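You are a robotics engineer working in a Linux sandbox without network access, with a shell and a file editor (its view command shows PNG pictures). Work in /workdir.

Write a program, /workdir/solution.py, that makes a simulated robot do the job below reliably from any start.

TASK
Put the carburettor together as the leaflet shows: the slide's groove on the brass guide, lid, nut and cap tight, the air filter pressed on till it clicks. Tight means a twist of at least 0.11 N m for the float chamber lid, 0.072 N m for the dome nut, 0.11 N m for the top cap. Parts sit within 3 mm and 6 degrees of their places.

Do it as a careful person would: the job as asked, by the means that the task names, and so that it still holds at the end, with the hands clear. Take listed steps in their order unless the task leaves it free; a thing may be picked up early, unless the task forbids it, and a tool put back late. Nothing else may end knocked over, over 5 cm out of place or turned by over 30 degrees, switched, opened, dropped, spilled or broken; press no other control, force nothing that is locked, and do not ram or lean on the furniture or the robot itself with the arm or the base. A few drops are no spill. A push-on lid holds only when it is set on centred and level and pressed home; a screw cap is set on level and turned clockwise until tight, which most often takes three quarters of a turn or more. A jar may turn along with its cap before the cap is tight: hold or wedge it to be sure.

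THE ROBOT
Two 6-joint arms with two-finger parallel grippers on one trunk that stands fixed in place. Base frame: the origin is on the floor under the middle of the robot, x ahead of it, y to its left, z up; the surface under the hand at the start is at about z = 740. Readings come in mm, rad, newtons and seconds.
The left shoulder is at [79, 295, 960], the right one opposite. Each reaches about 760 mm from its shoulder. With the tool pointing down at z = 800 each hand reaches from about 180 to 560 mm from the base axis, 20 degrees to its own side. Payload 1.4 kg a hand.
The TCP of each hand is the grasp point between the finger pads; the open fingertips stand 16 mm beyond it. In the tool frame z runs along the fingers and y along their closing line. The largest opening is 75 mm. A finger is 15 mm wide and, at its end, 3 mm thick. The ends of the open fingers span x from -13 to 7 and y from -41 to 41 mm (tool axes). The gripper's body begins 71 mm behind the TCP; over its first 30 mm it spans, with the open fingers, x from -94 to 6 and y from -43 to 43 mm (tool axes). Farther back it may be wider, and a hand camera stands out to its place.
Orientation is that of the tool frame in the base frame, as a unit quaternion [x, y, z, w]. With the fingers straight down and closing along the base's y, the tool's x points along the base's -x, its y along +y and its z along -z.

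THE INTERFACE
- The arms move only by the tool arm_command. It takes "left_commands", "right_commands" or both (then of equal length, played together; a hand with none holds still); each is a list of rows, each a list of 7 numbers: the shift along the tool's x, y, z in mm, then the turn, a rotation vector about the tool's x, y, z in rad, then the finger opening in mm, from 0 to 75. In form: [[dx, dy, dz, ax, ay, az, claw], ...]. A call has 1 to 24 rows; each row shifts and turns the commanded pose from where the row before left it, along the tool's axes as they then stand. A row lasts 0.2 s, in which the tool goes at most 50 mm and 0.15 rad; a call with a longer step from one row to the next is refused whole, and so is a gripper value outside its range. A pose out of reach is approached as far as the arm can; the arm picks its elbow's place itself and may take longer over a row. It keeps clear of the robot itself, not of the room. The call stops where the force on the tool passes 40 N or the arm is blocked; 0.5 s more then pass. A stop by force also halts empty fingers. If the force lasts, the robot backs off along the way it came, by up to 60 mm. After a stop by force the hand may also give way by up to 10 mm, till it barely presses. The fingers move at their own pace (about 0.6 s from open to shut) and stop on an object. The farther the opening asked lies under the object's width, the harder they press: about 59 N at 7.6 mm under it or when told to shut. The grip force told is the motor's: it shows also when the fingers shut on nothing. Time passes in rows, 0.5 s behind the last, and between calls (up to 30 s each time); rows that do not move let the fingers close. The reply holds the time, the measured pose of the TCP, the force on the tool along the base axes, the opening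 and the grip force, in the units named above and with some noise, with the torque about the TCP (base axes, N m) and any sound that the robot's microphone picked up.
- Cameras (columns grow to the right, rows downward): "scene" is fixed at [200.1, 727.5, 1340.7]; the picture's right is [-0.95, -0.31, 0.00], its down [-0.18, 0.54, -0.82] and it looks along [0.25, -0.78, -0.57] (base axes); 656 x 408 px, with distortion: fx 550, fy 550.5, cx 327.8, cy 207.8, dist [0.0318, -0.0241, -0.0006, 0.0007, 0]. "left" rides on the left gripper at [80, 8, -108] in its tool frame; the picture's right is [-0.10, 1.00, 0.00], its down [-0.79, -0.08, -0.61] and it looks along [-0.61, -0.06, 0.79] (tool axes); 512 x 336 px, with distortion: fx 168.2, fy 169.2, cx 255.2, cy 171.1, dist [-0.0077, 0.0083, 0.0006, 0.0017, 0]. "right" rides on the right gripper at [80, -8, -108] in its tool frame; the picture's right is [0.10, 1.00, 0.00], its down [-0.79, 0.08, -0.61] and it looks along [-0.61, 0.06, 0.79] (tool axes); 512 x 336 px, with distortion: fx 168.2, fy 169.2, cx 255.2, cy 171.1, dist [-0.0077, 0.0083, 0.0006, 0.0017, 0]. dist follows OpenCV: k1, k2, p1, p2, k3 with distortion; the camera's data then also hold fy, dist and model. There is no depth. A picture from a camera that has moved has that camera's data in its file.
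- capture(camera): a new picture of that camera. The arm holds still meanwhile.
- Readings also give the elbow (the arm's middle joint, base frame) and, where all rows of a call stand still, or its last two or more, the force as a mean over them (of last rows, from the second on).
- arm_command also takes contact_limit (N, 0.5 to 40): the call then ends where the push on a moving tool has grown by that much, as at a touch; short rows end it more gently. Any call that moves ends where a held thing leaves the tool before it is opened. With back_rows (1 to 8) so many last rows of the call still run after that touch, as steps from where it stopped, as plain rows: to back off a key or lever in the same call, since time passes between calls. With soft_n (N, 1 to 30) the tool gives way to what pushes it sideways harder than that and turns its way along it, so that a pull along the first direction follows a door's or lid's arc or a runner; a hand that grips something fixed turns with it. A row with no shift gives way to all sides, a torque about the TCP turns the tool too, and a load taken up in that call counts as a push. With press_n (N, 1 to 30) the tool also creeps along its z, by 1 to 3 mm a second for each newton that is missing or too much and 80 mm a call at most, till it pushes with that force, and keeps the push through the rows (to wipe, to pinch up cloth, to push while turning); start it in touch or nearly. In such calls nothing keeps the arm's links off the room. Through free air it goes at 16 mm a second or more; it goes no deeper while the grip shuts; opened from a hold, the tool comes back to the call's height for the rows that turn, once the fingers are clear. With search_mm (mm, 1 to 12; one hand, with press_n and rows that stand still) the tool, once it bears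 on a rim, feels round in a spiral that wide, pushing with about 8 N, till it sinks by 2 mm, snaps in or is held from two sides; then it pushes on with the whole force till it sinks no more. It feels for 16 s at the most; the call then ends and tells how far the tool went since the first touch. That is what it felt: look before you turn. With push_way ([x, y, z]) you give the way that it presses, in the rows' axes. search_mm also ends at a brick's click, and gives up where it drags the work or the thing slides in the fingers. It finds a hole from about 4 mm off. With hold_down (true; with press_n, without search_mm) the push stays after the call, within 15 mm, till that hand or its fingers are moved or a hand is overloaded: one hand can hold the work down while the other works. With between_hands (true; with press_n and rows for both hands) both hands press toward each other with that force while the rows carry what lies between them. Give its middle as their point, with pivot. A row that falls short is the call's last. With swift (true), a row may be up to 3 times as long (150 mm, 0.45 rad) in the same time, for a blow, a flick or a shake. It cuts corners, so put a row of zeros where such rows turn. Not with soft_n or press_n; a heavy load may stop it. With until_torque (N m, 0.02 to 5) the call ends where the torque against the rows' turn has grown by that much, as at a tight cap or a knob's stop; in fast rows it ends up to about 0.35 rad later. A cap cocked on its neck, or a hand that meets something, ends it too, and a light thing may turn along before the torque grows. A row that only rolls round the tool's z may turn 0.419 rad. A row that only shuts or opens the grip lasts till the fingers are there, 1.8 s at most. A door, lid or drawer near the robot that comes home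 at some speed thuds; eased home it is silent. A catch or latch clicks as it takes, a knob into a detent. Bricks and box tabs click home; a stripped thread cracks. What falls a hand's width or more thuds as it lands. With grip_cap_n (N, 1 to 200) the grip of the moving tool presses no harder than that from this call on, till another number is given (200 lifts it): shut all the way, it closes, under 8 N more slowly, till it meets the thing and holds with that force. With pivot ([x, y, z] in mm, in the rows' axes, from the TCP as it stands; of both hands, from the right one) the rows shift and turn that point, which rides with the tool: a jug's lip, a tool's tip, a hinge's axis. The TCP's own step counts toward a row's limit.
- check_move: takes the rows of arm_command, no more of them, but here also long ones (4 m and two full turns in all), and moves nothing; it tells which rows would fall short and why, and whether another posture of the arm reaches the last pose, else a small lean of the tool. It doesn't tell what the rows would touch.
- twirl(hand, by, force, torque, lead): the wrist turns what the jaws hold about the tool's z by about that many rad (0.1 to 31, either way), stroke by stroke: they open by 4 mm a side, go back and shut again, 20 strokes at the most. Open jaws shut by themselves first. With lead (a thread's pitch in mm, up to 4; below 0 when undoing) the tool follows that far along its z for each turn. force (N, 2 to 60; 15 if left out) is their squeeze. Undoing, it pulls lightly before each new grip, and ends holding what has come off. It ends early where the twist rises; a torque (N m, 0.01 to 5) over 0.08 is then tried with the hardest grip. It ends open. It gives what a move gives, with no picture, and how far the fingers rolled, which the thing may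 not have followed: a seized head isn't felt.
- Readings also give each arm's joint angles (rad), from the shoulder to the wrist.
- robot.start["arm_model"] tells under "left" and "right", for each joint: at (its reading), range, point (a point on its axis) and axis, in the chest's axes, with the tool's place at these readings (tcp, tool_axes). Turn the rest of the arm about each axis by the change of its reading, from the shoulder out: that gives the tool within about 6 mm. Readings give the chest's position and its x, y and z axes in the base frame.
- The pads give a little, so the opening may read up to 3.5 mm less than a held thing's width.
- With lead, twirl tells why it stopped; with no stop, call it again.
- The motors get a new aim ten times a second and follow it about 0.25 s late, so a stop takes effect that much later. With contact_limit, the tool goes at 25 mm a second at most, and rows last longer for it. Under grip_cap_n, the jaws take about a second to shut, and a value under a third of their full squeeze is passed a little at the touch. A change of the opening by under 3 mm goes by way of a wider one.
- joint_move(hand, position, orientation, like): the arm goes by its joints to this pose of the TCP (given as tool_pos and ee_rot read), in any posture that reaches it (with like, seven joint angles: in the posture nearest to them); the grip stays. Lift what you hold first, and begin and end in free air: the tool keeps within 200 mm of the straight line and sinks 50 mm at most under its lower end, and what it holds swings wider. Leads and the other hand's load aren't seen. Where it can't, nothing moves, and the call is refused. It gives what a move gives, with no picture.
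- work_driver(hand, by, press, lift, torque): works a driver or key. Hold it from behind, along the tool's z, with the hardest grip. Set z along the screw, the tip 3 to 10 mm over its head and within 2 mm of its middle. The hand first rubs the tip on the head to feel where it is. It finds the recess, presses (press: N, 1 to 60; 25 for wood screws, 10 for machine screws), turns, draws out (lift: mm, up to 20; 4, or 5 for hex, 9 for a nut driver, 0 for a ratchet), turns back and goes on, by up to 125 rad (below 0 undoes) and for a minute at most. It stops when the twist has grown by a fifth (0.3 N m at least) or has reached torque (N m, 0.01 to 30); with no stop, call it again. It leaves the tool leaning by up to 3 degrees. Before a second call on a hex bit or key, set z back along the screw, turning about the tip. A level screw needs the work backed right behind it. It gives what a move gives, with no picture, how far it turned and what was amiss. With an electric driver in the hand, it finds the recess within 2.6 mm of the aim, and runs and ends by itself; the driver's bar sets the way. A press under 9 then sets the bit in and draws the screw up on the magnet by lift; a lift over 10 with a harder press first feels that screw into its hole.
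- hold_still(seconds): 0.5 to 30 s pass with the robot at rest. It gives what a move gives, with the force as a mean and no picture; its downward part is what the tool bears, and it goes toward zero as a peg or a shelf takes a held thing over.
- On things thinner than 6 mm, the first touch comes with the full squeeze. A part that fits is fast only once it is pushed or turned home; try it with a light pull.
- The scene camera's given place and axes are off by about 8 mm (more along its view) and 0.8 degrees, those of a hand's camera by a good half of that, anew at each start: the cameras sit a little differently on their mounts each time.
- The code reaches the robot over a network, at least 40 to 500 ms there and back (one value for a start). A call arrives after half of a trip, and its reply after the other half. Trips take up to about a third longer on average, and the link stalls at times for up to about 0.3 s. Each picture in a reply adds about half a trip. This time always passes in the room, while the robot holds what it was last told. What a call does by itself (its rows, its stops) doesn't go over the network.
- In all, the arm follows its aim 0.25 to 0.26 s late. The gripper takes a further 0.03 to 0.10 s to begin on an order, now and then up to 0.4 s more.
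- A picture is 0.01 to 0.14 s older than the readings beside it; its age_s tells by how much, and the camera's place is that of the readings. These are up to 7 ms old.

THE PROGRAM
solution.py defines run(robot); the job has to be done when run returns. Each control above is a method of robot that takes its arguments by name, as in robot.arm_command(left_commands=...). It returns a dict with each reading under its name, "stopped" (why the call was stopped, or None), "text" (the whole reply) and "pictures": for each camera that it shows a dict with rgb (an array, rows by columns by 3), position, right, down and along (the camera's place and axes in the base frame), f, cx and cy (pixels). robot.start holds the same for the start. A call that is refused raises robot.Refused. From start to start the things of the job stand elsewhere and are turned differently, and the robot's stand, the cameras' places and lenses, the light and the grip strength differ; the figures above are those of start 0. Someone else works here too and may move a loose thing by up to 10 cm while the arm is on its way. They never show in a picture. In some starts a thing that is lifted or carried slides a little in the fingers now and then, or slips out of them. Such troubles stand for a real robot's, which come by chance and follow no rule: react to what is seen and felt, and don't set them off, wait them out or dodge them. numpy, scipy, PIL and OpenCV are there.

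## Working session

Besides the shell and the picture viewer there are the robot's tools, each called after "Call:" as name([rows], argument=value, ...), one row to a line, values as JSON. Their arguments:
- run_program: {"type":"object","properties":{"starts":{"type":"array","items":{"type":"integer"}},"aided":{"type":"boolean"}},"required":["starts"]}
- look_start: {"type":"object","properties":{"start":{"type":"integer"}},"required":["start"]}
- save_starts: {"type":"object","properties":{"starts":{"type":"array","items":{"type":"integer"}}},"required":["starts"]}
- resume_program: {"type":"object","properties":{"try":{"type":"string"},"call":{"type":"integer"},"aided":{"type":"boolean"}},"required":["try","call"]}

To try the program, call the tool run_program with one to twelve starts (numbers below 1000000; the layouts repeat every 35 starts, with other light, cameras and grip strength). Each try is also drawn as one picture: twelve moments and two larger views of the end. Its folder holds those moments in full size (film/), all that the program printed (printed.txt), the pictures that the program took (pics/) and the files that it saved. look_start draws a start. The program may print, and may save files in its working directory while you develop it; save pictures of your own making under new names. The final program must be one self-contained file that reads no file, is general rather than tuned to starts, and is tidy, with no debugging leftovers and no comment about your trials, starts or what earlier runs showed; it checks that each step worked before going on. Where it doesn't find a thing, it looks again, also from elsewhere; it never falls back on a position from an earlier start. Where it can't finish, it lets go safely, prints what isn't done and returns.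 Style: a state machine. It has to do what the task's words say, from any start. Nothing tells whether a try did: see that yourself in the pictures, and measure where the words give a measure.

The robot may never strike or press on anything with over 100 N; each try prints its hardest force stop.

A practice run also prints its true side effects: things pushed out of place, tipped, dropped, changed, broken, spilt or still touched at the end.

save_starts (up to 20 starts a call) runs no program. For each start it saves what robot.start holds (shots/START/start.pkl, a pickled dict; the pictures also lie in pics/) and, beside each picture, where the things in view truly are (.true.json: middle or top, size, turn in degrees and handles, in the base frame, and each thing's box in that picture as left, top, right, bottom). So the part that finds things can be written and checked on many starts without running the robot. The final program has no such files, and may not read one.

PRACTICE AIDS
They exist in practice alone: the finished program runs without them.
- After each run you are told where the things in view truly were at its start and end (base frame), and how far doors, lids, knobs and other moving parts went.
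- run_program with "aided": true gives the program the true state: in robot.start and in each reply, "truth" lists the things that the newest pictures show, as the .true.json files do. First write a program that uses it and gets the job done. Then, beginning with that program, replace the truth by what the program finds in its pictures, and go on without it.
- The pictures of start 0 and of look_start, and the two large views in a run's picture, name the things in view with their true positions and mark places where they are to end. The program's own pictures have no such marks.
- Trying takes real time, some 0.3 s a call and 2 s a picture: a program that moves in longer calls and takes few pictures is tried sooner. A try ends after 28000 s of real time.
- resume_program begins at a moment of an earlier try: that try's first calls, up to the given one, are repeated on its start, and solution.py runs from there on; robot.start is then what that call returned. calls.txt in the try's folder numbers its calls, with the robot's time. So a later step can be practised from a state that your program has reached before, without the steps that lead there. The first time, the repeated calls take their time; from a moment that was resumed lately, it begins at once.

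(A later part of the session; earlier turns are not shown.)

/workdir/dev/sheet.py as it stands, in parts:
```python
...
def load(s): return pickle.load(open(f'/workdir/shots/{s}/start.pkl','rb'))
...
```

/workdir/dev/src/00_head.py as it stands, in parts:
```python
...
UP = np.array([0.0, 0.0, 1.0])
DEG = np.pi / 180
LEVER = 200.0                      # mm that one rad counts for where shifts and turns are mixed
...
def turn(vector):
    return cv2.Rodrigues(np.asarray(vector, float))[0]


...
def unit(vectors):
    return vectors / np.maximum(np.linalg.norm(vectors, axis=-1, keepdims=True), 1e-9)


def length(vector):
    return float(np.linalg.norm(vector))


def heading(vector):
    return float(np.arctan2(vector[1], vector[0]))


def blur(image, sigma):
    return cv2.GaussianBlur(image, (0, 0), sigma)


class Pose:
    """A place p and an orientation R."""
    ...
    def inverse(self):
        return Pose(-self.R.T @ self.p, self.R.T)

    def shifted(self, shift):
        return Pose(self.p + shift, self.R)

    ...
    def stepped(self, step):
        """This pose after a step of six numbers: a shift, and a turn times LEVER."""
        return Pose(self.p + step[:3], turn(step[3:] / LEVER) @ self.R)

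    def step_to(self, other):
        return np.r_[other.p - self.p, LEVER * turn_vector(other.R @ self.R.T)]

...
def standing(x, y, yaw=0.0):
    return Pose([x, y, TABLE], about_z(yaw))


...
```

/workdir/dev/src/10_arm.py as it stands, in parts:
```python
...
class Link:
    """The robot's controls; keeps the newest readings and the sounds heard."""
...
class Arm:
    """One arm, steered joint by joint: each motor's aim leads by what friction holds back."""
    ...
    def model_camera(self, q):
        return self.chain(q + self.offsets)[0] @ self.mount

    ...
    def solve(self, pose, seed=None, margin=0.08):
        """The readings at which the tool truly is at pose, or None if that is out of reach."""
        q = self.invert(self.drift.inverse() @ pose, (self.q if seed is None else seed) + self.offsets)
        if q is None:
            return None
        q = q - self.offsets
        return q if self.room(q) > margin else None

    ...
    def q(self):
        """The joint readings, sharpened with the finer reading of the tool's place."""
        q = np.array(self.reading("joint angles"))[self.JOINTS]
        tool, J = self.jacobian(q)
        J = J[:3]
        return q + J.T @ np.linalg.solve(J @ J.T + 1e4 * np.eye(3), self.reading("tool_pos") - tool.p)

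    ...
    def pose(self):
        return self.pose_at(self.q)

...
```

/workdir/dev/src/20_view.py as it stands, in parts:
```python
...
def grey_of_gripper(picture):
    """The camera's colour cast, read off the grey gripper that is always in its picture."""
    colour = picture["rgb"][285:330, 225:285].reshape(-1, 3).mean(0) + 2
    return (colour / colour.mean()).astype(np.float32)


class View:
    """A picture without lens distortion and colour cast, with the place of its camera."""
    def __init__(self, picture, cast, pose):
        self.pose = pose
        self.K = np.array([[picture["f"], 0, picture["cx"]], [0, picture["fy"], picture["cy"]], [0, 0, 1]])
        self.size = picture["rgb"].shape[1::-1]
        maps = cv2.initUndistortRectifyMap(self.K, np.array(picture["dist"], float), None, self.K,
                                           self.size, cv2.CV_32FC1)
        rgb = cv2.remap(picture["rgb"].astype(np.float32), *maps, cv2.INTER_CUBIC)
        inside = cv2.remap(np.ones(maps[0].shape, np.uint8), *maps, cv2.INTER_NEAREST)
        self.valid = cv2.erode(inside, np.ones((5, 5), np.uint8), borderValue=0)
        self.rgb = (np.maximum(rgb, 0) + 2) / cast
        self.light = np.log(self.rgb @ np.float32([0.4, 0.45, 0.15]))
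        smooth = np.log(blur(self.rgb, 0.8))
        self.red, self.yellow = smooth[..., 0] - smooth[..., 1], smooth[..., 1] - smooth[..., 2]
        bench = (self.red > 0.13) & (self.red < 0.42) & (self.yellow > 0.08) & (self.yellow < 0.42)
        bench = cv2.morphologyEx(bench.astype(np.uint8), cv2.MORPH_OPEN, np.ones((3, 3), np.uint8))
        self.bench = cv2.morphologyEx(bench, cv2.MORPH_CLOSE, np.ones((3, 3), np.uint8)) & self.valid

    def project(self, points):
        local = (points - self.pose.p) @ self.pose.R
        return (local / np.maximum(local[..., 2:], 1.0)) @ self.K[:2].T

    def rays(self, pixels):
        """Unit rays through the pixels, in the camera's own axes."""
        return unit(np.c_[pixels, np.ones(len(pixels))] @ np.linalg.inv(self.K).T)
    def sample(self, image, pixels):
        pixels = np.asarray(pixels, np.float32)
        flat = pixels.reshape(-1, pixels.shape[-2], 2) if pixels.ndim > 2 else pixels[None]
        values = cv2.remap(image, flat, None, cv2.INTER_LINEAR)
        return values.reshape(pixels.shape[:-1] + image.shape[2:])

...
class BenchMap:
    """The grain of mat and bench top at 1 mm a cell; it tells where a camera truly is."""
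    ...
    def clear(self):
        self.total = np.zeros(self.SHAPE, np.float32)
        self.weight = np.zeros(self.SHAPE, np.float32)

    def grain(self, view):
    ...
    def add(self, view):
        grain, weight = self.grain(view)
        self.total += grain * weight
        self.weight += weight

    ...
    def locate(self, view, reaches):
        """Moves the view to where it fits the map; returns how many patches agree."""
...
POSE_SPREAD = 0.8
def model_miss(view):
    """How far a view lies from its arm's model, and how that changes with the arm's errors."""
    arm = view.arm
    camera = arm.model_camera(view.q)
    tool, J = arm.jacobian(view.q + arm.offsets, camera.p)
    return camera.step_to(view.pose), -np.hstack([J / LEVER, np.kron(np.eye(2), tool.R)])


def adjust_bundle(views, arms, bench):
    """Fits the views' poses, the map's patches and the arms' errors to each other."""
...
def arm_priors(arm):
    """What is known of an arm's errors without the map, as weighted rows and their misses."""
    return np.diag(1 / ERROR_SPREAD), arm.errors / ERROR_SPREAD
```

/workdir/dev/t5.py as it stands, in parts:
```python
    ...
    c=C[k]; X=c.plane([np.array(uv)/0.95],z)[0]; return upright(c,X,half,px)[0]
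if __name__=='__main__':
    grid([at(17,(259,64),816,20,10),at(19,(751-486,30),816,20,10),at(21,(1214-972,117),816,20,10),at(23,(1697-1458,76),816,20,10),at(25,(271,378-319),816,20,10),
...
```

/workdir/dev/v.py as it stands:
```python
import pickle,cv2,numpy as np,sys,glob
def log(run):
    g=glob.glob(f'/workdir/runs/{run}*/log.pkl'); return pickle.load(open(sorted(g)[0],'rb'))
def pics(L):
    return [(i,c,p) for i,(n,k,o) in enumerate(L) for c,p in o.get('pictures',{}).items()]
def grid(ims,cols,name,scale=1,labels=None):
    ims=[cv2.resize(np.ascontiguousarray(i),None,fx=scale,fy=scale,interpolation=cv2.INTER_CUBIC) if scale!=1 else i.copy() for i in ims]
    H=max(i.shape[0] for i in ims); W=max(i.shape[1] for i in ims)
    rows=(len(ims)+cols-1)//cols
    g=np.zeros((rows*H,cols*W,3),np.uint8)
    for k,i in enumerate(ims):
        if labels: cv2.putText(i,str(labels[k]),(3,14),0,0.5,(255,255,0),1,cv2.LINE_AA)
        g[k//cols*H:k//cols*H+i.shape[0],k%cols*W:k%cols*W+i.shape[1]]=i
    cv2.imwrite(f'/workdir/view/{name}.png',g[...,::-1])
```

```bash
cd /workdir
cat > dev/off.py <<'E'
import sys,glob,pickle,json,time; sys.path.insert(0,'/workdir/dev')
from v import grid,log,pics
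for f in sorted(glob.glob('/workdir/dev/src/*.py')): exec(compile(open(f).read(),f,'exec'))
np.set_printoptions(precision=2, suppress=True, linewidth=170)
SURV=[0,1,9,13,16,17,19,20,21,23,31,33]
def truth(s):
    T={}
    for f in glob.glob(f'/workdir/shots/{s%35}/pics/*.true.json'):
        for t in json.load(open(f))['things']: T[t['name'].split()[-1]]=t
    return T
class FakeRobot:
    def __init__(s,L): s.start=L[0][2]
def load_views(L,sides=('left','right')):
    link=Link(FakeRobot(L)); arms={s:Arm(link,s) for s in sides}; cast={s:grey_of_gripper(L[0][2]['pictures'][s]) for s in arms}; V=[]
    for i,(n,k,o) in enumerate(L):
        if 'left_tool_pos' in o: link.readings=o
        if n=='capture' and k['camera'] in arms:
            a=arms[k['camera']]; v=View(o['pictures'][a.side],cast[a.side],a.model_camera(a.q)); v.arm=a; v.q=a.q; v.i=i; v.opening=a.opening; V.append(v)
    return list(arms.values()),V
def show(v): return np.clip(255*(v.rgb/255)**.75,0,255).astype(np.uint8)
def upright(v,X,half=30,px=8):
    X=np.array(X,float); a=X-v.pose.p; d=length(a); a/=d; r=unit(np.cross(a,UP)); dn=np.cross(a,r)
    u,w=np.meshgrid(np.arange(-half*px,half*px)/px,np.arange(-half*px,half*px)/px)
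    uv=v.project(X+u[...,None]*r+w[...,None]*dn).astype(np.float32)
    im=cv2.remap(show(v),uv,None,cv2.INTER_CUBIC)
    def pr(P):
        Y=np.array(P)-v.pose.p; return np.stack([Y@r,Y@dn],-1)/(Y@a)[...,None]*d*px+half*px
    return im,pr
def draw(im,pts,col=(0,255,255),r=12):
    for p in np.reshape(pts,(-1,2)):
        if np.isfinite(p).all() and np.abs(p).max()<1e4: cv2.circle(im,tuple(int(v) for v in np.round(p*16)),r,col,-1,cv2.LINE_AA,4)
E
cat >> dev/src/20_view.py <<'E'
def refit_errors(arm, views):
    """Fits an arm's errors to those of its views whose poses the map gave."""
    for _ in range(2):
        rows, misses = arm_priors(arm)
        for view in views:
            off, slope = model_miss(view)
            weight = 1 / np.sqrt(POSE_SPREAD ** 2 + 0.1 * off @ off)
            rows, misses = np.vstack([rows, slope * weight]), np.r_[misses, off * weight]
        arm.errors = arm.errors - np.linalg.lstsq(rows, misses, rcond=None)[0]


def calibrate(views, arms, bench):
    """Builds the map from the views and learns both arms' errors; returns the views that fit."""
    bench.clear()
    for view in views:
        view.pose = view.arm.model_camera(view.q)
    waiting = sorted(views, key=lambda view: -(bench.grain(view)[1] > 0).sum())
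    placed = [waiting.pop(0)]
    bench.add(placed[0])
    for _ in range(3):
        for view in list(waiting):
            kin = [other for other in placed if other.arm is view.arm] or placed
            other = min(kin, key=lambda other: length(other.pose.step_to(view.pose)))
            view.pose = view.arm.model_camera(view.q)
            if other.arm is view.arm:
                view.pose = other.pose @ other.arm.model_camera(other.q).inverse() @ view.pose
            if bench.locate(view, (32, 16, 8)):
                waiting.remove(view)
                placed.append(view)
                bench.add(view)
                if len(placed) in (3, 7):
                    adjust_bundle(placed, arms, bench)
        adjust_bundle(placed, arms, bench)
    return placed


E
cat > dev/t7.py <<'E'
exec(open('/workdir/dev/off.py').read())
ims=[]
for s in SURV:
    L=log(f'007_start{s}/'); arms,V=load_views(L); b=BenchMap(); t=time.time(); P=calibrate(V,arms,b)
    r=np.array([model_miss(v)[0] for v in P])
    print(s,len(P),'%.1fs'%(time.time()-t),[b.locate(v,(4,)) for v in V],'rms',np.sqrt((r**2).mean(0)),'\n  ',arms[0].errors.round(1),arms[1].errors.round(1))
    pickle.dump(([a.errors for a in arms],[(v.pose.p,v.pose.R,v in P) for v in V]),open(f'/workdir/dev/cal{s}.pkl','wb'))
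    ims.append(np.repeat(np.clip(128+(b.total/(b.weight+1e-6))[::-1,::-1]*200,0,255).astype(np.uint8)[...,None],3,2))
grid(ims,4,'a',.6,SURV)
E
sed -i "s#runs/{run}\*/log.pkl')#runs/{run}*/log.pkl' if not run.endswith('/') else f'/workdir/runs/{run}log.pkl')#" dev/v.py; python3 dev/t7.py
```

```text
0 12 7.6s [273, 264, 188, 270, 133, 176, 249, 196, 176, 261, 179, 213] rms [0.5  0.41 0.57 0.67 0.42 0.91] 
   [  3.7  -3.2   6.7 -15.9  -2.1   4.4  -0.4  -0.3  -9.5   0.3  -0.1  -0.1] [-8.4  0.8  2.9  2.5 -1.8 11.   0.6  0.2 -5.9 -0.6 -0.5  0.4]
1 12 7.2s [328, 219, 122, 352, 92, 184, 339, 273, 153, 312, 100, 189] rms [0.64 0.44 0.64 0.6  0.41 1.02] 
   [-4.1 -0.6 -0.8 -6.8  3.   8.   6.1  1.5 -7.5 -0.4 -0.1 -0.3] [  2.6  -1.4   1.5 -17.5   2.4  -5.5  -0.4   3.    1.2   0.2   0.8  -0.4]
9 12 7.8s [171, 176, 233, 315, 174, 173, 175, 220, 195, 289, 241, 196] rms [0.6  0.53 0.48 0.38 0.47 0.7 ] 
   [-2.9  0.5  0.9  2.   0.4  6.8 -0.2 -0.6 -4.5  0.9 -0.4 -0.2] [ 2.3 -1.4  4.  -8.1  4.3  1.9 -5.  -2.8  2.4 -0.6 -0.4  0.2]
13 12 8.1s [311, 249, 139, 348, 151, 179, 314, 244, 176, 354, 137, 217] rms [0.72 0.66 0.81 0.46 0.47 0.9 ] 
   [-7.4  0.4  0.1  6.   6.6  0.6 -0.  -0.9  0.1 -0.   0.6  0. ] [  6.3  -1.7   0.3 -12.9  -3.   -9.3   3.6   2.1  -4.7  -0.1   0.3  -0.5]
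16 12 7.3s [180, 218, 272, 313, 238, 161, 134, 215, 225, 310, 266, 166] rms [0.5  0.48 0.72 0.49 0.49 0.8 ] 
   [-3.2  0.   6.8  3.2 -8.3 12.7 -0.3  3.   2.7 -0.   0.8 -0.6] [-0.4 -1.3  7.4  3.9  4.1 -1.  -3.4  3.   1.2 -0.9  1.6 -0.2]
17 12 7.4s [298, 211, 230, 354, 171, 186, 189, 190, 133, 257, 186, 162] rms [0.56 0.37 0.51 0.54 0.62 0.85] 
   [ -1.   -0.8   2.1 -10.2  -3.7   2.8  -2.8   3.4  -6.    1.2  -0.1  -0.3] [ -3.1  -1.8   2.3  -6.5  -0.3   5.8   4.6   0.6 -12.7   0.1   1.4   0.2]
19 12 7.4s [382, 276, 119, 389, 86, 206, 354, 222, 112, 295, 98, 205] rms [0.62 0.48 0.69 0.49 0.51 0.76] 
   [-4.8  0.7 -0.4 11.9  1.1  2.5  4.1  4.5 -4.2  2.9  0.9 -0.3] [ 5.  -2.   3.3 -1.8  8.   3.6  4.4  2.9 -8.5 -2.  -0.1 -0.1]
20 12 7.5s [170, 184, 231, 352, 211, 242, 183, 227, 201, 369, 237, 256] rms [0.61 0.53 0.71 0.58 0.46 0.96] 
   [-2.4 -1.4  4.7  2.2 -2.1 -2.  -0.8 -1.8 -3.5 -1.  -0.6  0.2] [-0.6 -0.4  3.9  1.9  2.1 14.8 -0.8  2.5 -3.1 -1.6  0.9  0.4]
21 12 7.3s [385, 246, 108, 395, 119, 219, 397, 261, 158, 324, 69, 207] rms [0.67 0.63 0.85 0.7  0.42 0.84] 
   [-1.2 -2.6  5.4  1.6  2.9  1.4  7.1 -0.6 -0.4  0.5  1.5  0. ] [ -0.2  -1.3   3.6   1.2   2.1   3.7   1.1  -2.6 -11.9  -1.4   2.1   0.3]
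23 12 7.1s [188, 216, 239, 315, 232, 170, 85, 186, 211, 287, 299, 195] rms [0.66 0.41 0.47 0.39 0.54 0.74] 
   [-1.3 -0.9  0.  -0.5  3.3 -2.1 -0.9 -1.9 -0.9  0.9 -0.3  0.2] [  0.7  -1.   -0.8  -2.3  -1.5 -14.3   6.    0.4 -12.7  -1.1  -0.4  -0.5]
31 12 7.3s [207, 232, 201, 295, 171, 172, 127, 158, 119, 272, 197, 176] rms [0.58 0.48 0.67 0.5  0.41 0.84] 
   [-3.1 -2.7  6.7 -1.2 -1.2 13.2  0.4 -4.2 -4.4  0.9 -1.  -0.2] [-0.5 -1.5  5.2 -2.6 -1.6 -1.4  2.2  1.4 -3.5 -0.6 -0.7 -0.1]
33 12 8.1s [283, 215, 181, 377, 196, 188, 284, 260, 206, 280, 205, 199] rms [0.66 0.62 0.65 0.53 0.47 0.9 ] 
   [ -1.8   0.6   0.8   0.3   2.4 -10.6   0.1   0.2   5.4   1.1   0.3   0.4] [ 2.  -0.8  1.6 -3.5  5.9  9.1  1.5 -1.5 -7.  -1.4 -0.   0.4]
```

View /workdir/view/a.png

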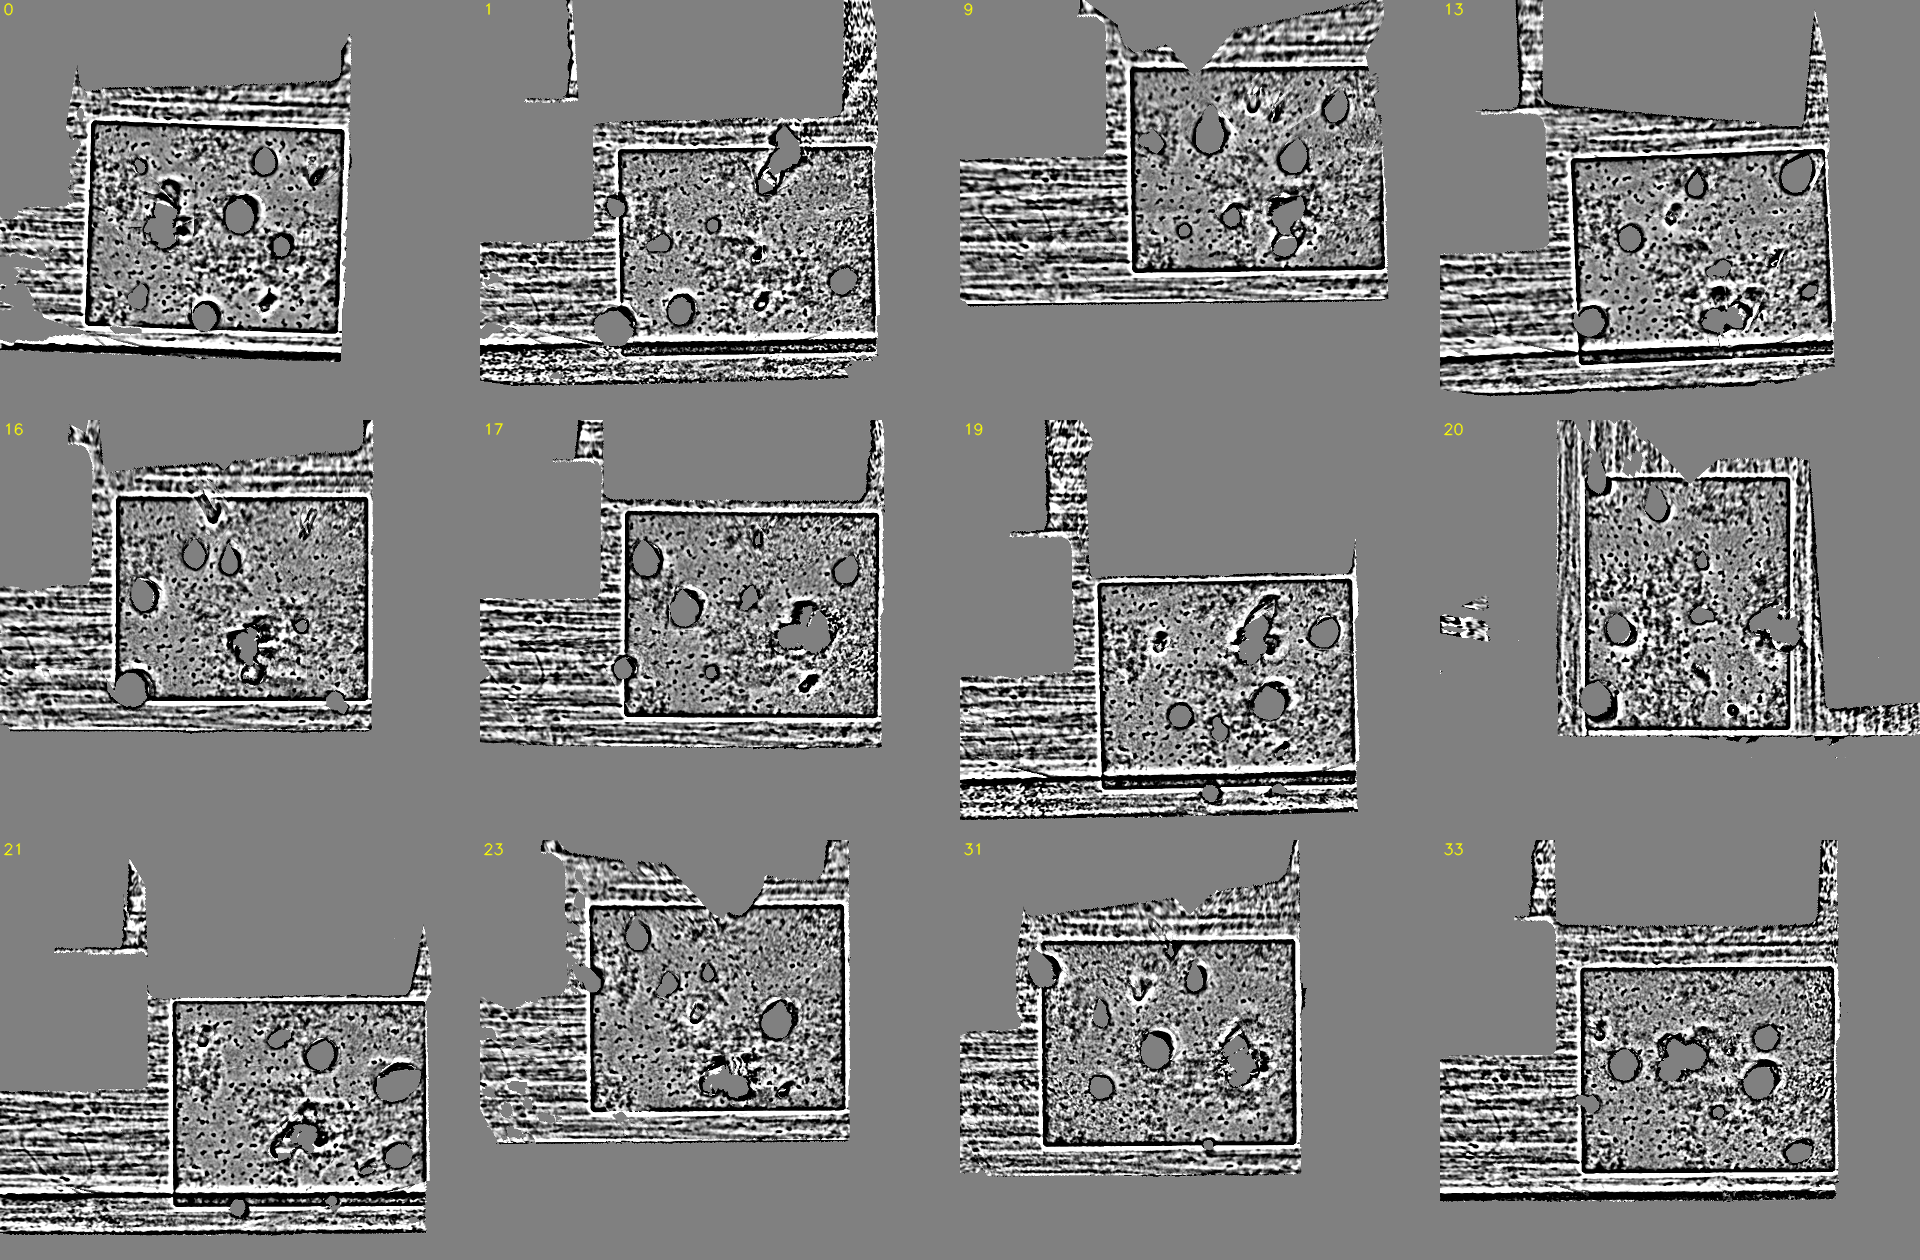

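```bash
cd /workdir; cat > dev/src/30_shape.py <<'E'
# ---------------------------------------------------------------- fitting outlines

class Solid:
    """A turned shape: its outline of (radius, height) from the foot up, and the circles that show."""

    def __init__(self, outline, rims=(), at=None, sides=True):
        self.radii, self.heights = np.array(outline, float).T
        self.heights = self.heights + 1e-6 * np.arange(len(outline))
        self.rims, self.at, self.sides = rims, at or Pose(), sides

    def holds(self, points, margin=0.3):
        local = (points - self.at.p) @ self.at.R
        height = local[..., 2]
        return ((height > self.heights[0] + margin) & (height < self.heights[-1] - margin)
                & (np.hypot(local[..., 0], local[..., 1]) < np.interp(height, self.heights, self.radii) - margin))

    def edges(self, eye):
        """Points and tangents of the rims and of the outline as seen from eye."""
        eye = self.at.inverse()(eye)
        points, tangents = [np.zeros((0, 3))], [np.zeros((0, 3))]
        for radius, height in self.rims:
            angle = np.linspace(0, 2 * np.pi, int(12 + 2.6 * radius), endpoint=False)
            points.append(np.c_[radius * np.cos(angle), radius * np.sin(angle), np.full(len(angle), height)])
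            tangents.append(np.c_[-np.sin(angle), np.cos(angle), 0 * angle])
        for i in range(len(self.radii) - 1 if self.sides else 0):
            out, up = np.diff(self.radii[i:i + 2])[0], np.diff(self.heights[i:i + 2])[0]
            if up < 0.5:
                continue
            count = int(np.ceil(np.hypot(out, up) / 1.5))
            share = (np.arange(count) + 0.5) / count
            radius, height = self.radii[i] + out * share, self.heights[i] + up * share
            cosine = (radius + out / up * (eye[2] - height)) / max(np.hypot(*eye[:2]), 1e-6)
            radius, height, cosine = (values[np.abs(cosine) < 1] for values in (radius, height, cosine))
            for side in (-1, 1):
                angle = heading(eye) + side * np.arccos(cosine)
                points.append(np.c_[radius * np.cos(angle), radius * np.sin(angle), height])
                tangents.append(unit(np.c_[out * np.cos(angle), out * np.sin(angle), np.full(len(angle), up)]))
        return self.at(np.vstack(points)), np.vstack(tangents) @ self.at.R.T


class Shape:
    """Solids that move together, and straight edges on them as (from, to, outward normal)."""

    STEPS = np.array([0.7, 1.5, 2.5, 4, 6, 8, 11, 14, 18, 23, 29, 36, 44, 54, 66, 80])

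    def __init__(self, solids, lines=()):
        self.solids, self.lines = solids, lines

    def hides(self, points, eye):
        probes = points[:, None] + unit(eye - points)[:, None] * self.STEPS[:, None]
        return np.any([solid.holds(probes).any(1) for solid in self.solids], 0)

    def edges(self, eye):
        parts = [solid.edges(eye) for solid in self.solids]
        for start, end, normal in self.lines:
            start, end = np.array(start, float), np.array(end, float)
            if unit(eye - start) @ normal > 0.1:
                count = int(length(end - start) / 1.2) + 1
                parts.append((np.linspace(start, end, count), np.tile(unit(end - start), (count, 1))))
        points, tangents = (np.vstack(values) for values in zip(*parts))
        seen = ~self.hides(points, eye)
        return points[seen], tangents[seen]


def seen_edges(view, shape, pose, screens=()):
    """A shape's visible edge points, their pixels and their normals in a view."""
    points, tangents = shape.edges(pose.inverse()(view.pose.p))
    world = pose(points)
    pixels = view.project(world)
    along = unit(view.project(world + 0.2 * tangents @ pose.R.T) - pixels)
    seen = ((pixels > 3) & (pixels < np.array(view.size) - 4)).all(1) & ((world - view.pose.p) @ view.pose.R[:, 2] > 20)
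    for screen, place in screens:
        seen &= ~screen.hides(place.inverse()(world), place.inverse()(view.pose.p))
    if seen.any():
        seen[seen] = view.clear_of_hand(world[seen], pixels[seen])
    return points[seen], pixels[seen], np.c_[-along[seen, 1], along[seen, 0]]


def edge_strength(view, pixels, normals):
    """How sharply the colour changes across the normals, and along them."""
    slopes = view.sample(view.slopes[0], pixels), view.sample(view.slopes[1], pixels)
    x, y = normals[..., :1], normals[..., 1:]
    return (np.linalg.norm(slopes[0] * x + slopes[1] * y, axis=-1),
            np.linalg.norm(slopes[1] * x - slopes[0] * y, axis=-1))


def edge_score(view, pixels, normals):
    across, along = edge_strength(view, pixels, normals)
    return np.tanh(across / 0.1) - np.tanh(along / 0.1)


def best_shift(views, shape, pose, shifts, screens=()):
    """The shift of the shape that puts it best on the views' edges, and its score."""
    total, count = np.zeros(len(shifts)), 0
    for view in views:
        points, pixels, normals = seen_edges(view, shape, pose, screens)
        if len(points) > 10:
            total += edge_score(view, view.project(pose(points) + shifts[:, None]), normals).sum(1)
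            count += len(points)
    return pose.shifted(shifts[total.argmax()]), total.max() / max(count, 60)


def level_shifts(reach, cell=0.8):
    ticks = np.arange(-reach, reach + cell / 2, cell)
    return np.array([[x, y, 0] for x in ticks for y in ticks if x * x + y * y <= 1.1 * reach * reach])


def edge_misses(view, pixels, normals, reach):
    """How far along its normal each point's nearest clear edge lies, and how much it counts."""
    ticks = np.arange(-reach - 0.5, reach + 0.51, 0.25)
    across, along = edge_strength(view, pixels[:, None] + normals[:, None] * ticks[:, None], normals[:, None])
    middle = across[:, 1:-1]
    peak = (middle >= across[:, :-2]) & (middle > across[:, 2:]) & (middle > 1.3 * along[:, 1:-1])
    worth = peak * np.tanh(middle / 0.12) * np.exp(-0.5 * (ticks[1:-1] / reach) ** 2)
    row, at = np.arange(len(pixels)), worth.argmax(1) + 1
    before, top, after = across[row, at - 1], across[row, at], across[row, at + 1]
    fine = np.clip((after - before) / (2 * (2 * top - before - after) + 1e-9), -0.5, 0.5)
    return ticks[at] + 0.25 * fine, (worth.max(1) > 0) * np.tanh(top / 0.1)


LEVEL = (20, 20, 0, 0, 0, 0)              # a round thing that stands on a known height
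LEVEL_TURNED = (20, 20, 0, 0, 0, 200)     # one whose turn shows as well


def refine(views, shape, pose, spread, expected=None, axes=np.eye(3), screens=(), reaches=(2.5, 1.5, 1.5, 1, 1)):
    """Moves a shape onto the edges in the views.

    spread tells how far it may stray from expected along and about axes (turns times LEVER).
    Returns the pose and the share of its edge points that lie on edges."""
    expected = expected or pose
    freedom = np.kron(np.eye(2), axes) * np.array(spread, float)
    share = 0.0
    for reach in reaches:
        rows, misses, worths = [], [], []
        for view in views:
            points, pixels, normals = seen_edges(view, shape, pose, screens)
            if len(points) > 5:
                miss, worth = edge_misses(view, pixels, normals, reach)
                world = pose(points)
                slope = np.stack([((view.project(world + 0.1 * way) - pixels) * normals).sum(1) / 0.1
                                  for way in np.eye(3)], 1)
                rows.append(np.c_[slope, np.cross(world - pose.p, slope) / LEVER] @ freedom)
                misses.append(miss)
                worths.append(worth)
        if not rows:
            return pose, 0.0
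        A, miss, worth = np.vstack(rows), np.concatenate(misses), np.concatenate(worths)
        strayed, step = np.linalg.pinv(freedom) @ expected.step_to(pose), np.zeros(6)
        for _ in range(3):
            left = miss - A @ step
            weight = (worth / (1 + (left / (0.35 * reach)) ** 2) / 0.6 ** 2)[:, None]
            step = np.linalg.solve(A.T @ (weight * A) + np.eye(6), (weight * A).T @ miss - strayed)
        pose = pose.stepped(freedom @ step)
        share = float((worth * (np.abs(left) < 0.6)).sum() / max(len(left), 40))
    return pose, share


E
python3 - <<'E'
p='/workdir/dev/src/20_view.py'; s=open(p).read()
s=s.replace('''        self.bench = cv2.morphologyEx(bench, cv2.MORPH_CLOSE, np.ones((3, 3), np.uint8)) & self.valid
''','''        self.bench = cv2.morphologyEx(bench, cv2.MORPH_CLOSE, np.ones((3, 3), np.uint8)) & self.valid
        tones = blur(self.rgb @ np.float32([[0.35, 2, 0], [0.45, -2, 1.6], [0.2, 0, -1.6]]), 0.6)
        level = blur(tones[..., 0], 3)[..., None] + 15
        self.slopes = [cv2.Scharr(tones, -1, *way) / 32 / level for way in ((1, 0), (0, 1))]

    def clear_of_hand(self, points, pixels):
        return pixels[:, 1] < 150
''')
open(p,'w').write(s)
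E
cat > dev/t8.py <<'E'
exec(open('/workdir/dev/off.py').read())
L=log('005'); arms,V=load_views(L,('left',)); L2=log('006'); _,V2=load_views(L2,('left',))
for v in V2: v.arm=arms[0]
V=V[25::2]+V2; b=BenchMap(); P=calibrate(V,arms,b); refit_errors(arms[0],P)
for v in V:
    if v not in P: v.pose=arms[0].model_camera(v.q); print(v.i,b.locate(v,(4,3)))
print(len(P),len(V),arms[0].errors)
pickle.dump(V,open('/workdir/dev/views0.pkl','wb'))
E
python3 dev/t8.py
cat > dev/meas.py <<'E'
exec(open('/workdir/dev/off.py').read())
from scipy.optimize import least_squares
def near(V,X,n):
    ok=[v for v in V if 15<v.project(X)[1]<140 and 20<v.project(X)[0]<490 and (X-v.pose.p)@v.pose.R[:,2]>20]
    return sorted(ok,key=lambda v:length(v.pose.p-X))[:n]
def overlay(V,shape,pose,X,half,px,n=5):
    out=[]
    for v in V[:n]:
        im,pr=upright(v,X,half,px); draw(im,pr(pose(seen_edges(v,shape,pose)[0]))); out.append(im)
    return out+[np.zeros((8,8,3),np.uint8)]*(n-len(out))
def tune(V,make,x,pose,yaw=False,prior=1.5):
    x=np.array(x,float); x0=x.copy(); n=len(x)
    for reach in(2,1.5,1.5,1,1):
        pose,sh=refine(V,make(x),pose,LEVEL_TURNED if yaw else LEVEL,reaches=(reach,)); A=[];B=[]
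        for v in V:
            pts,px,nr=seen_edges(v,make(x),pose)
            if len(pts)<6: continue
            m,w=edge_misses(v,px,nr,reach); w=np.sqrt(w/(1+(m/.5)**2)); J=np.zeros((len(pts),n+2)); eye=pose.inverse()(v.pose.p)
            for k in range(n):
                y=x.copy(); y[k]+=1e-3; q=make(y).edges(eye)[0]; d=np.linalg.norm(pts[:,None]-q,axis=2); j=d.argmin(1)
                J[:,k]=((v.project(pose(q[j]))-px)*nr).sum(1)/1e-3*(d.min(1)<.01)
            for k in range(2): J[:,n+k]=((v.project(pose(pts)+np.eye(3)[k]*1e-3)-px)*nr).sum(1)/1e-3
            A.append(J*w[:,None]);B.append(m*w)
        A.append(np.eye(n+2)[:n]/prior);B.append((x0-x)/prior); d=np.linalg.lstsq(np.vstack(A),np.concatenate(B),rcond=None)[0]; x+=d[:n]; pose=pose.shifted([*d[n:],0])
    return x,pose,sh
ALONG_Y=turn([-np.pi/2,0,0]); ALONG_X=turn([0,np.pi/2,0])
MK={
'body':(lambda x:Shape([Solid([(x[0],0),(x[0],x[2])],[(x[0],x[2]),(x[1],x[2]),(x[0],0)],Pose([-x[3],0,0])),Solid([(x[7],0),(x[7],5),(x[4],14),(x[4],x[6])],[(x[4],x[6]),(x[5],x[6]),(x[7],0)]),
   Solid([(x[9],-30),(x[9],-22),(x[10],-22),(x[10],22),(x[11],22),(x[11],29)],[(x[9],-x[12]),(x[10],-22),(x[11],22),(x[11],29)],Pose([0,0,x[8]],ALONG_Y))]),[20,15.5,54,42,14,9,76,16,33,12.5,13.5,15,30],(17,0),50),
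'float':(lambda x:Shape([Solid([(x[0],0),(x[0],x[1]),(x[2],x[3]),(1,x[3]),(1,36)],[(x[0],x[4]),(x[0],x[1]),(x[2],x[3])])]),[13.8,23,11,26,1],(0,0),25),
'slide':(lambda x:Shape([Solid([(x[0],0),(x[0],x[1]),(x[2],x[1]),(x[2],33)],[(x[0],0),(x[0],x[1])])]),[8.5,30,2.7],(0,0),25),
'lid':(lambda x:Shape([Solid([(15,0),(15,x[1]),(x[0],x[1]),(x[0],x[2]),(x[3],x[2]),(x[3],x[4]),(x[5],x[4]),(x[5],34)],[(x[0],x[1]),(x[0],x[2]),(x[3],x[4]),(x[5],34)])]),[20.6,6,14,8.5,15,4],(0,0),25),
'union':(lambda x:Shape([Solid([(x[0],0),(x[0],x[1]),(x[2],x[3])],[(x[0],0),(x[0],x[1]),(x[4],x[3])]),Solid([(x[5],8),(x[5],23)],[],Pose([0,0,x[6]],ALONG_X))]),[9,10,8,11,4.3,2.8,5.5],(-7,0),25),
'nut':(lambda x:Shape([Solid([(x[0],0),(x[0],x[1])]+[(x[2]*np.cos(a),16-x[2]+x[2]*np.sin(a)) for a in np.radians([0,15,30,45,60,75,90])],[(x[0],0)])]),[7.6,9,6.4],(0,0),25),
'cap':(lambda x:Shape([Solid([(x[0],0),(x[0],x[1]),(x[2],14),(x[3],18),(4,x[4]),(3.5,x[4]),(3.5,25),(2.2,25),(2.2,29)],[(x[0],0),(x[0],x[1])])]),[17,10,15,10,20],(0,0),25),
'filter':(lambda x:Shape([Solid([(17,0),(17,x[1]),(x[0],x[1]),(x[0],x[1]+1.2),(x[2],x[1]+1.2),(x[2],x[3]-1),(x[0],x[3]-1),(x[0],x[3]),(12,27.3),(0,28)],[(x[0],x[1]),(x[0],x[3]-.5)])]),[24.5,10,23,25],(0,0),33.3334),
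'spring':(lambda x:Shape([Solid([(x[0],0),(x[0],30)],[(x[0]-.5,0),(x[0]-.5,30)])]),[6.5],(0,0),25)}
if __name__=='__main__':
    V=pickle.load(open('/workdir/dev/views0.pkl','rb')); T=truth(0); ims=[]; est=[];tr=[]
    for n,(mk,x,off,half) in MK.items():
        t=T[n]; pose=standing(*t['centre'][:2],t['yaw']*DEG)@Pose([*off,0]); X=np.array(t['centre']); W=near(V,X,9); p0=pose.p
        pose,sc=best_shift(W,mk(x),pose,level_shifts(16)); x,pose,sh=tune(W,mk,x,pose,n in('body','union'))
        print(n,len(W),x,pose.p-p0,'yaw %.1f sc %.2f share %.2f'%(pose.yaw/DEG,sc,sh)); X=X+pose.p-p0; est.append(pose.p[:2]); tr.append(p0[:2])
        ims+=overlay(W,mk(x),pose,X,half,160/half,4)
    z=np.array(est)@[1,1j]; w=np.array(tr)@[1,1j]; a=np.vdot(w-w.mean(),z-z.mean())/np.vdot(w-w.mean(),w-w.mean()); print('scale',abs(a),np.angle(a),z-z.mean()-a*(w-w.mean()))
    grid([i[:320,:320] for i in ims[:20]],4,'a'); grid([i[:320,:320] for i in ims[20:]],4,'b')
E
python3 dev/meas.py
```

```text
80 0
49 50 [ -0.     1.29  -1.97 -11.8   -2.9    5.59  -0.04  -0.11  -7.6   -0.47  -0.64  -0.19]
body 9 [19.42 15.25 52.73 44.55 13.78  8.92 76.18 16.22 34.04 12.63 13.46 14.66 30.9 ] [13.49 -1.67  0.  ] yaw 179.6 sc 0.24 share 0.34
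float 9 [13.82 22.6  11.05 26.23  2.8 ] [15.17 -8.04  0.  ] yaw 13.0 sc 0.45 share 0.67
slide 9 [ 8.68 29.87  3.13] [13.95 -6.34  0.  ] yaw 119.0 sc 0.47 share 0.51
lid 9 [21.2   5.19 13.65  9.47 14.82  3.83] [14.78 -5.52  0.  ] yaw 159.0 sc 0.47 share 0.66
union 9 [ 8.9   9.9   8.32 10.76  3.91  2.65  5.73] [2.97 0.45 0.  ] yaw 158.4 sc 0.44 share 0.57
nut 9 [7.48 9.   6.35] [17.98 -6.93  0.  ] yaw 75.0 sc 0.24 share 0.51
cap 9 [16.74  9.65 13.28  9.05 20.15] [16.67 -8.5   0.  ] yaw -26.0 sc 0.49 share 0.74
filter 9 [25.04  9.59 24.05 26.11] [16.08 -7.13  0.  ] yaw -180.0 sc 0.54 share 0.79
spring 9 [5.91] [ 15.71 -10.08   0.  ] yaw -169.0 sc 0.37 share 0.56
scale 1.0248283990695597 0.00019092226485970448 [-0.56+1.95j  1.45+0.3j   2.64+1.41j  4.01-0.2j  -8.66+3.13j  1.21-4.52j -0.49-0.98j  1.21-0.56j -0.8 -0.52j]
```

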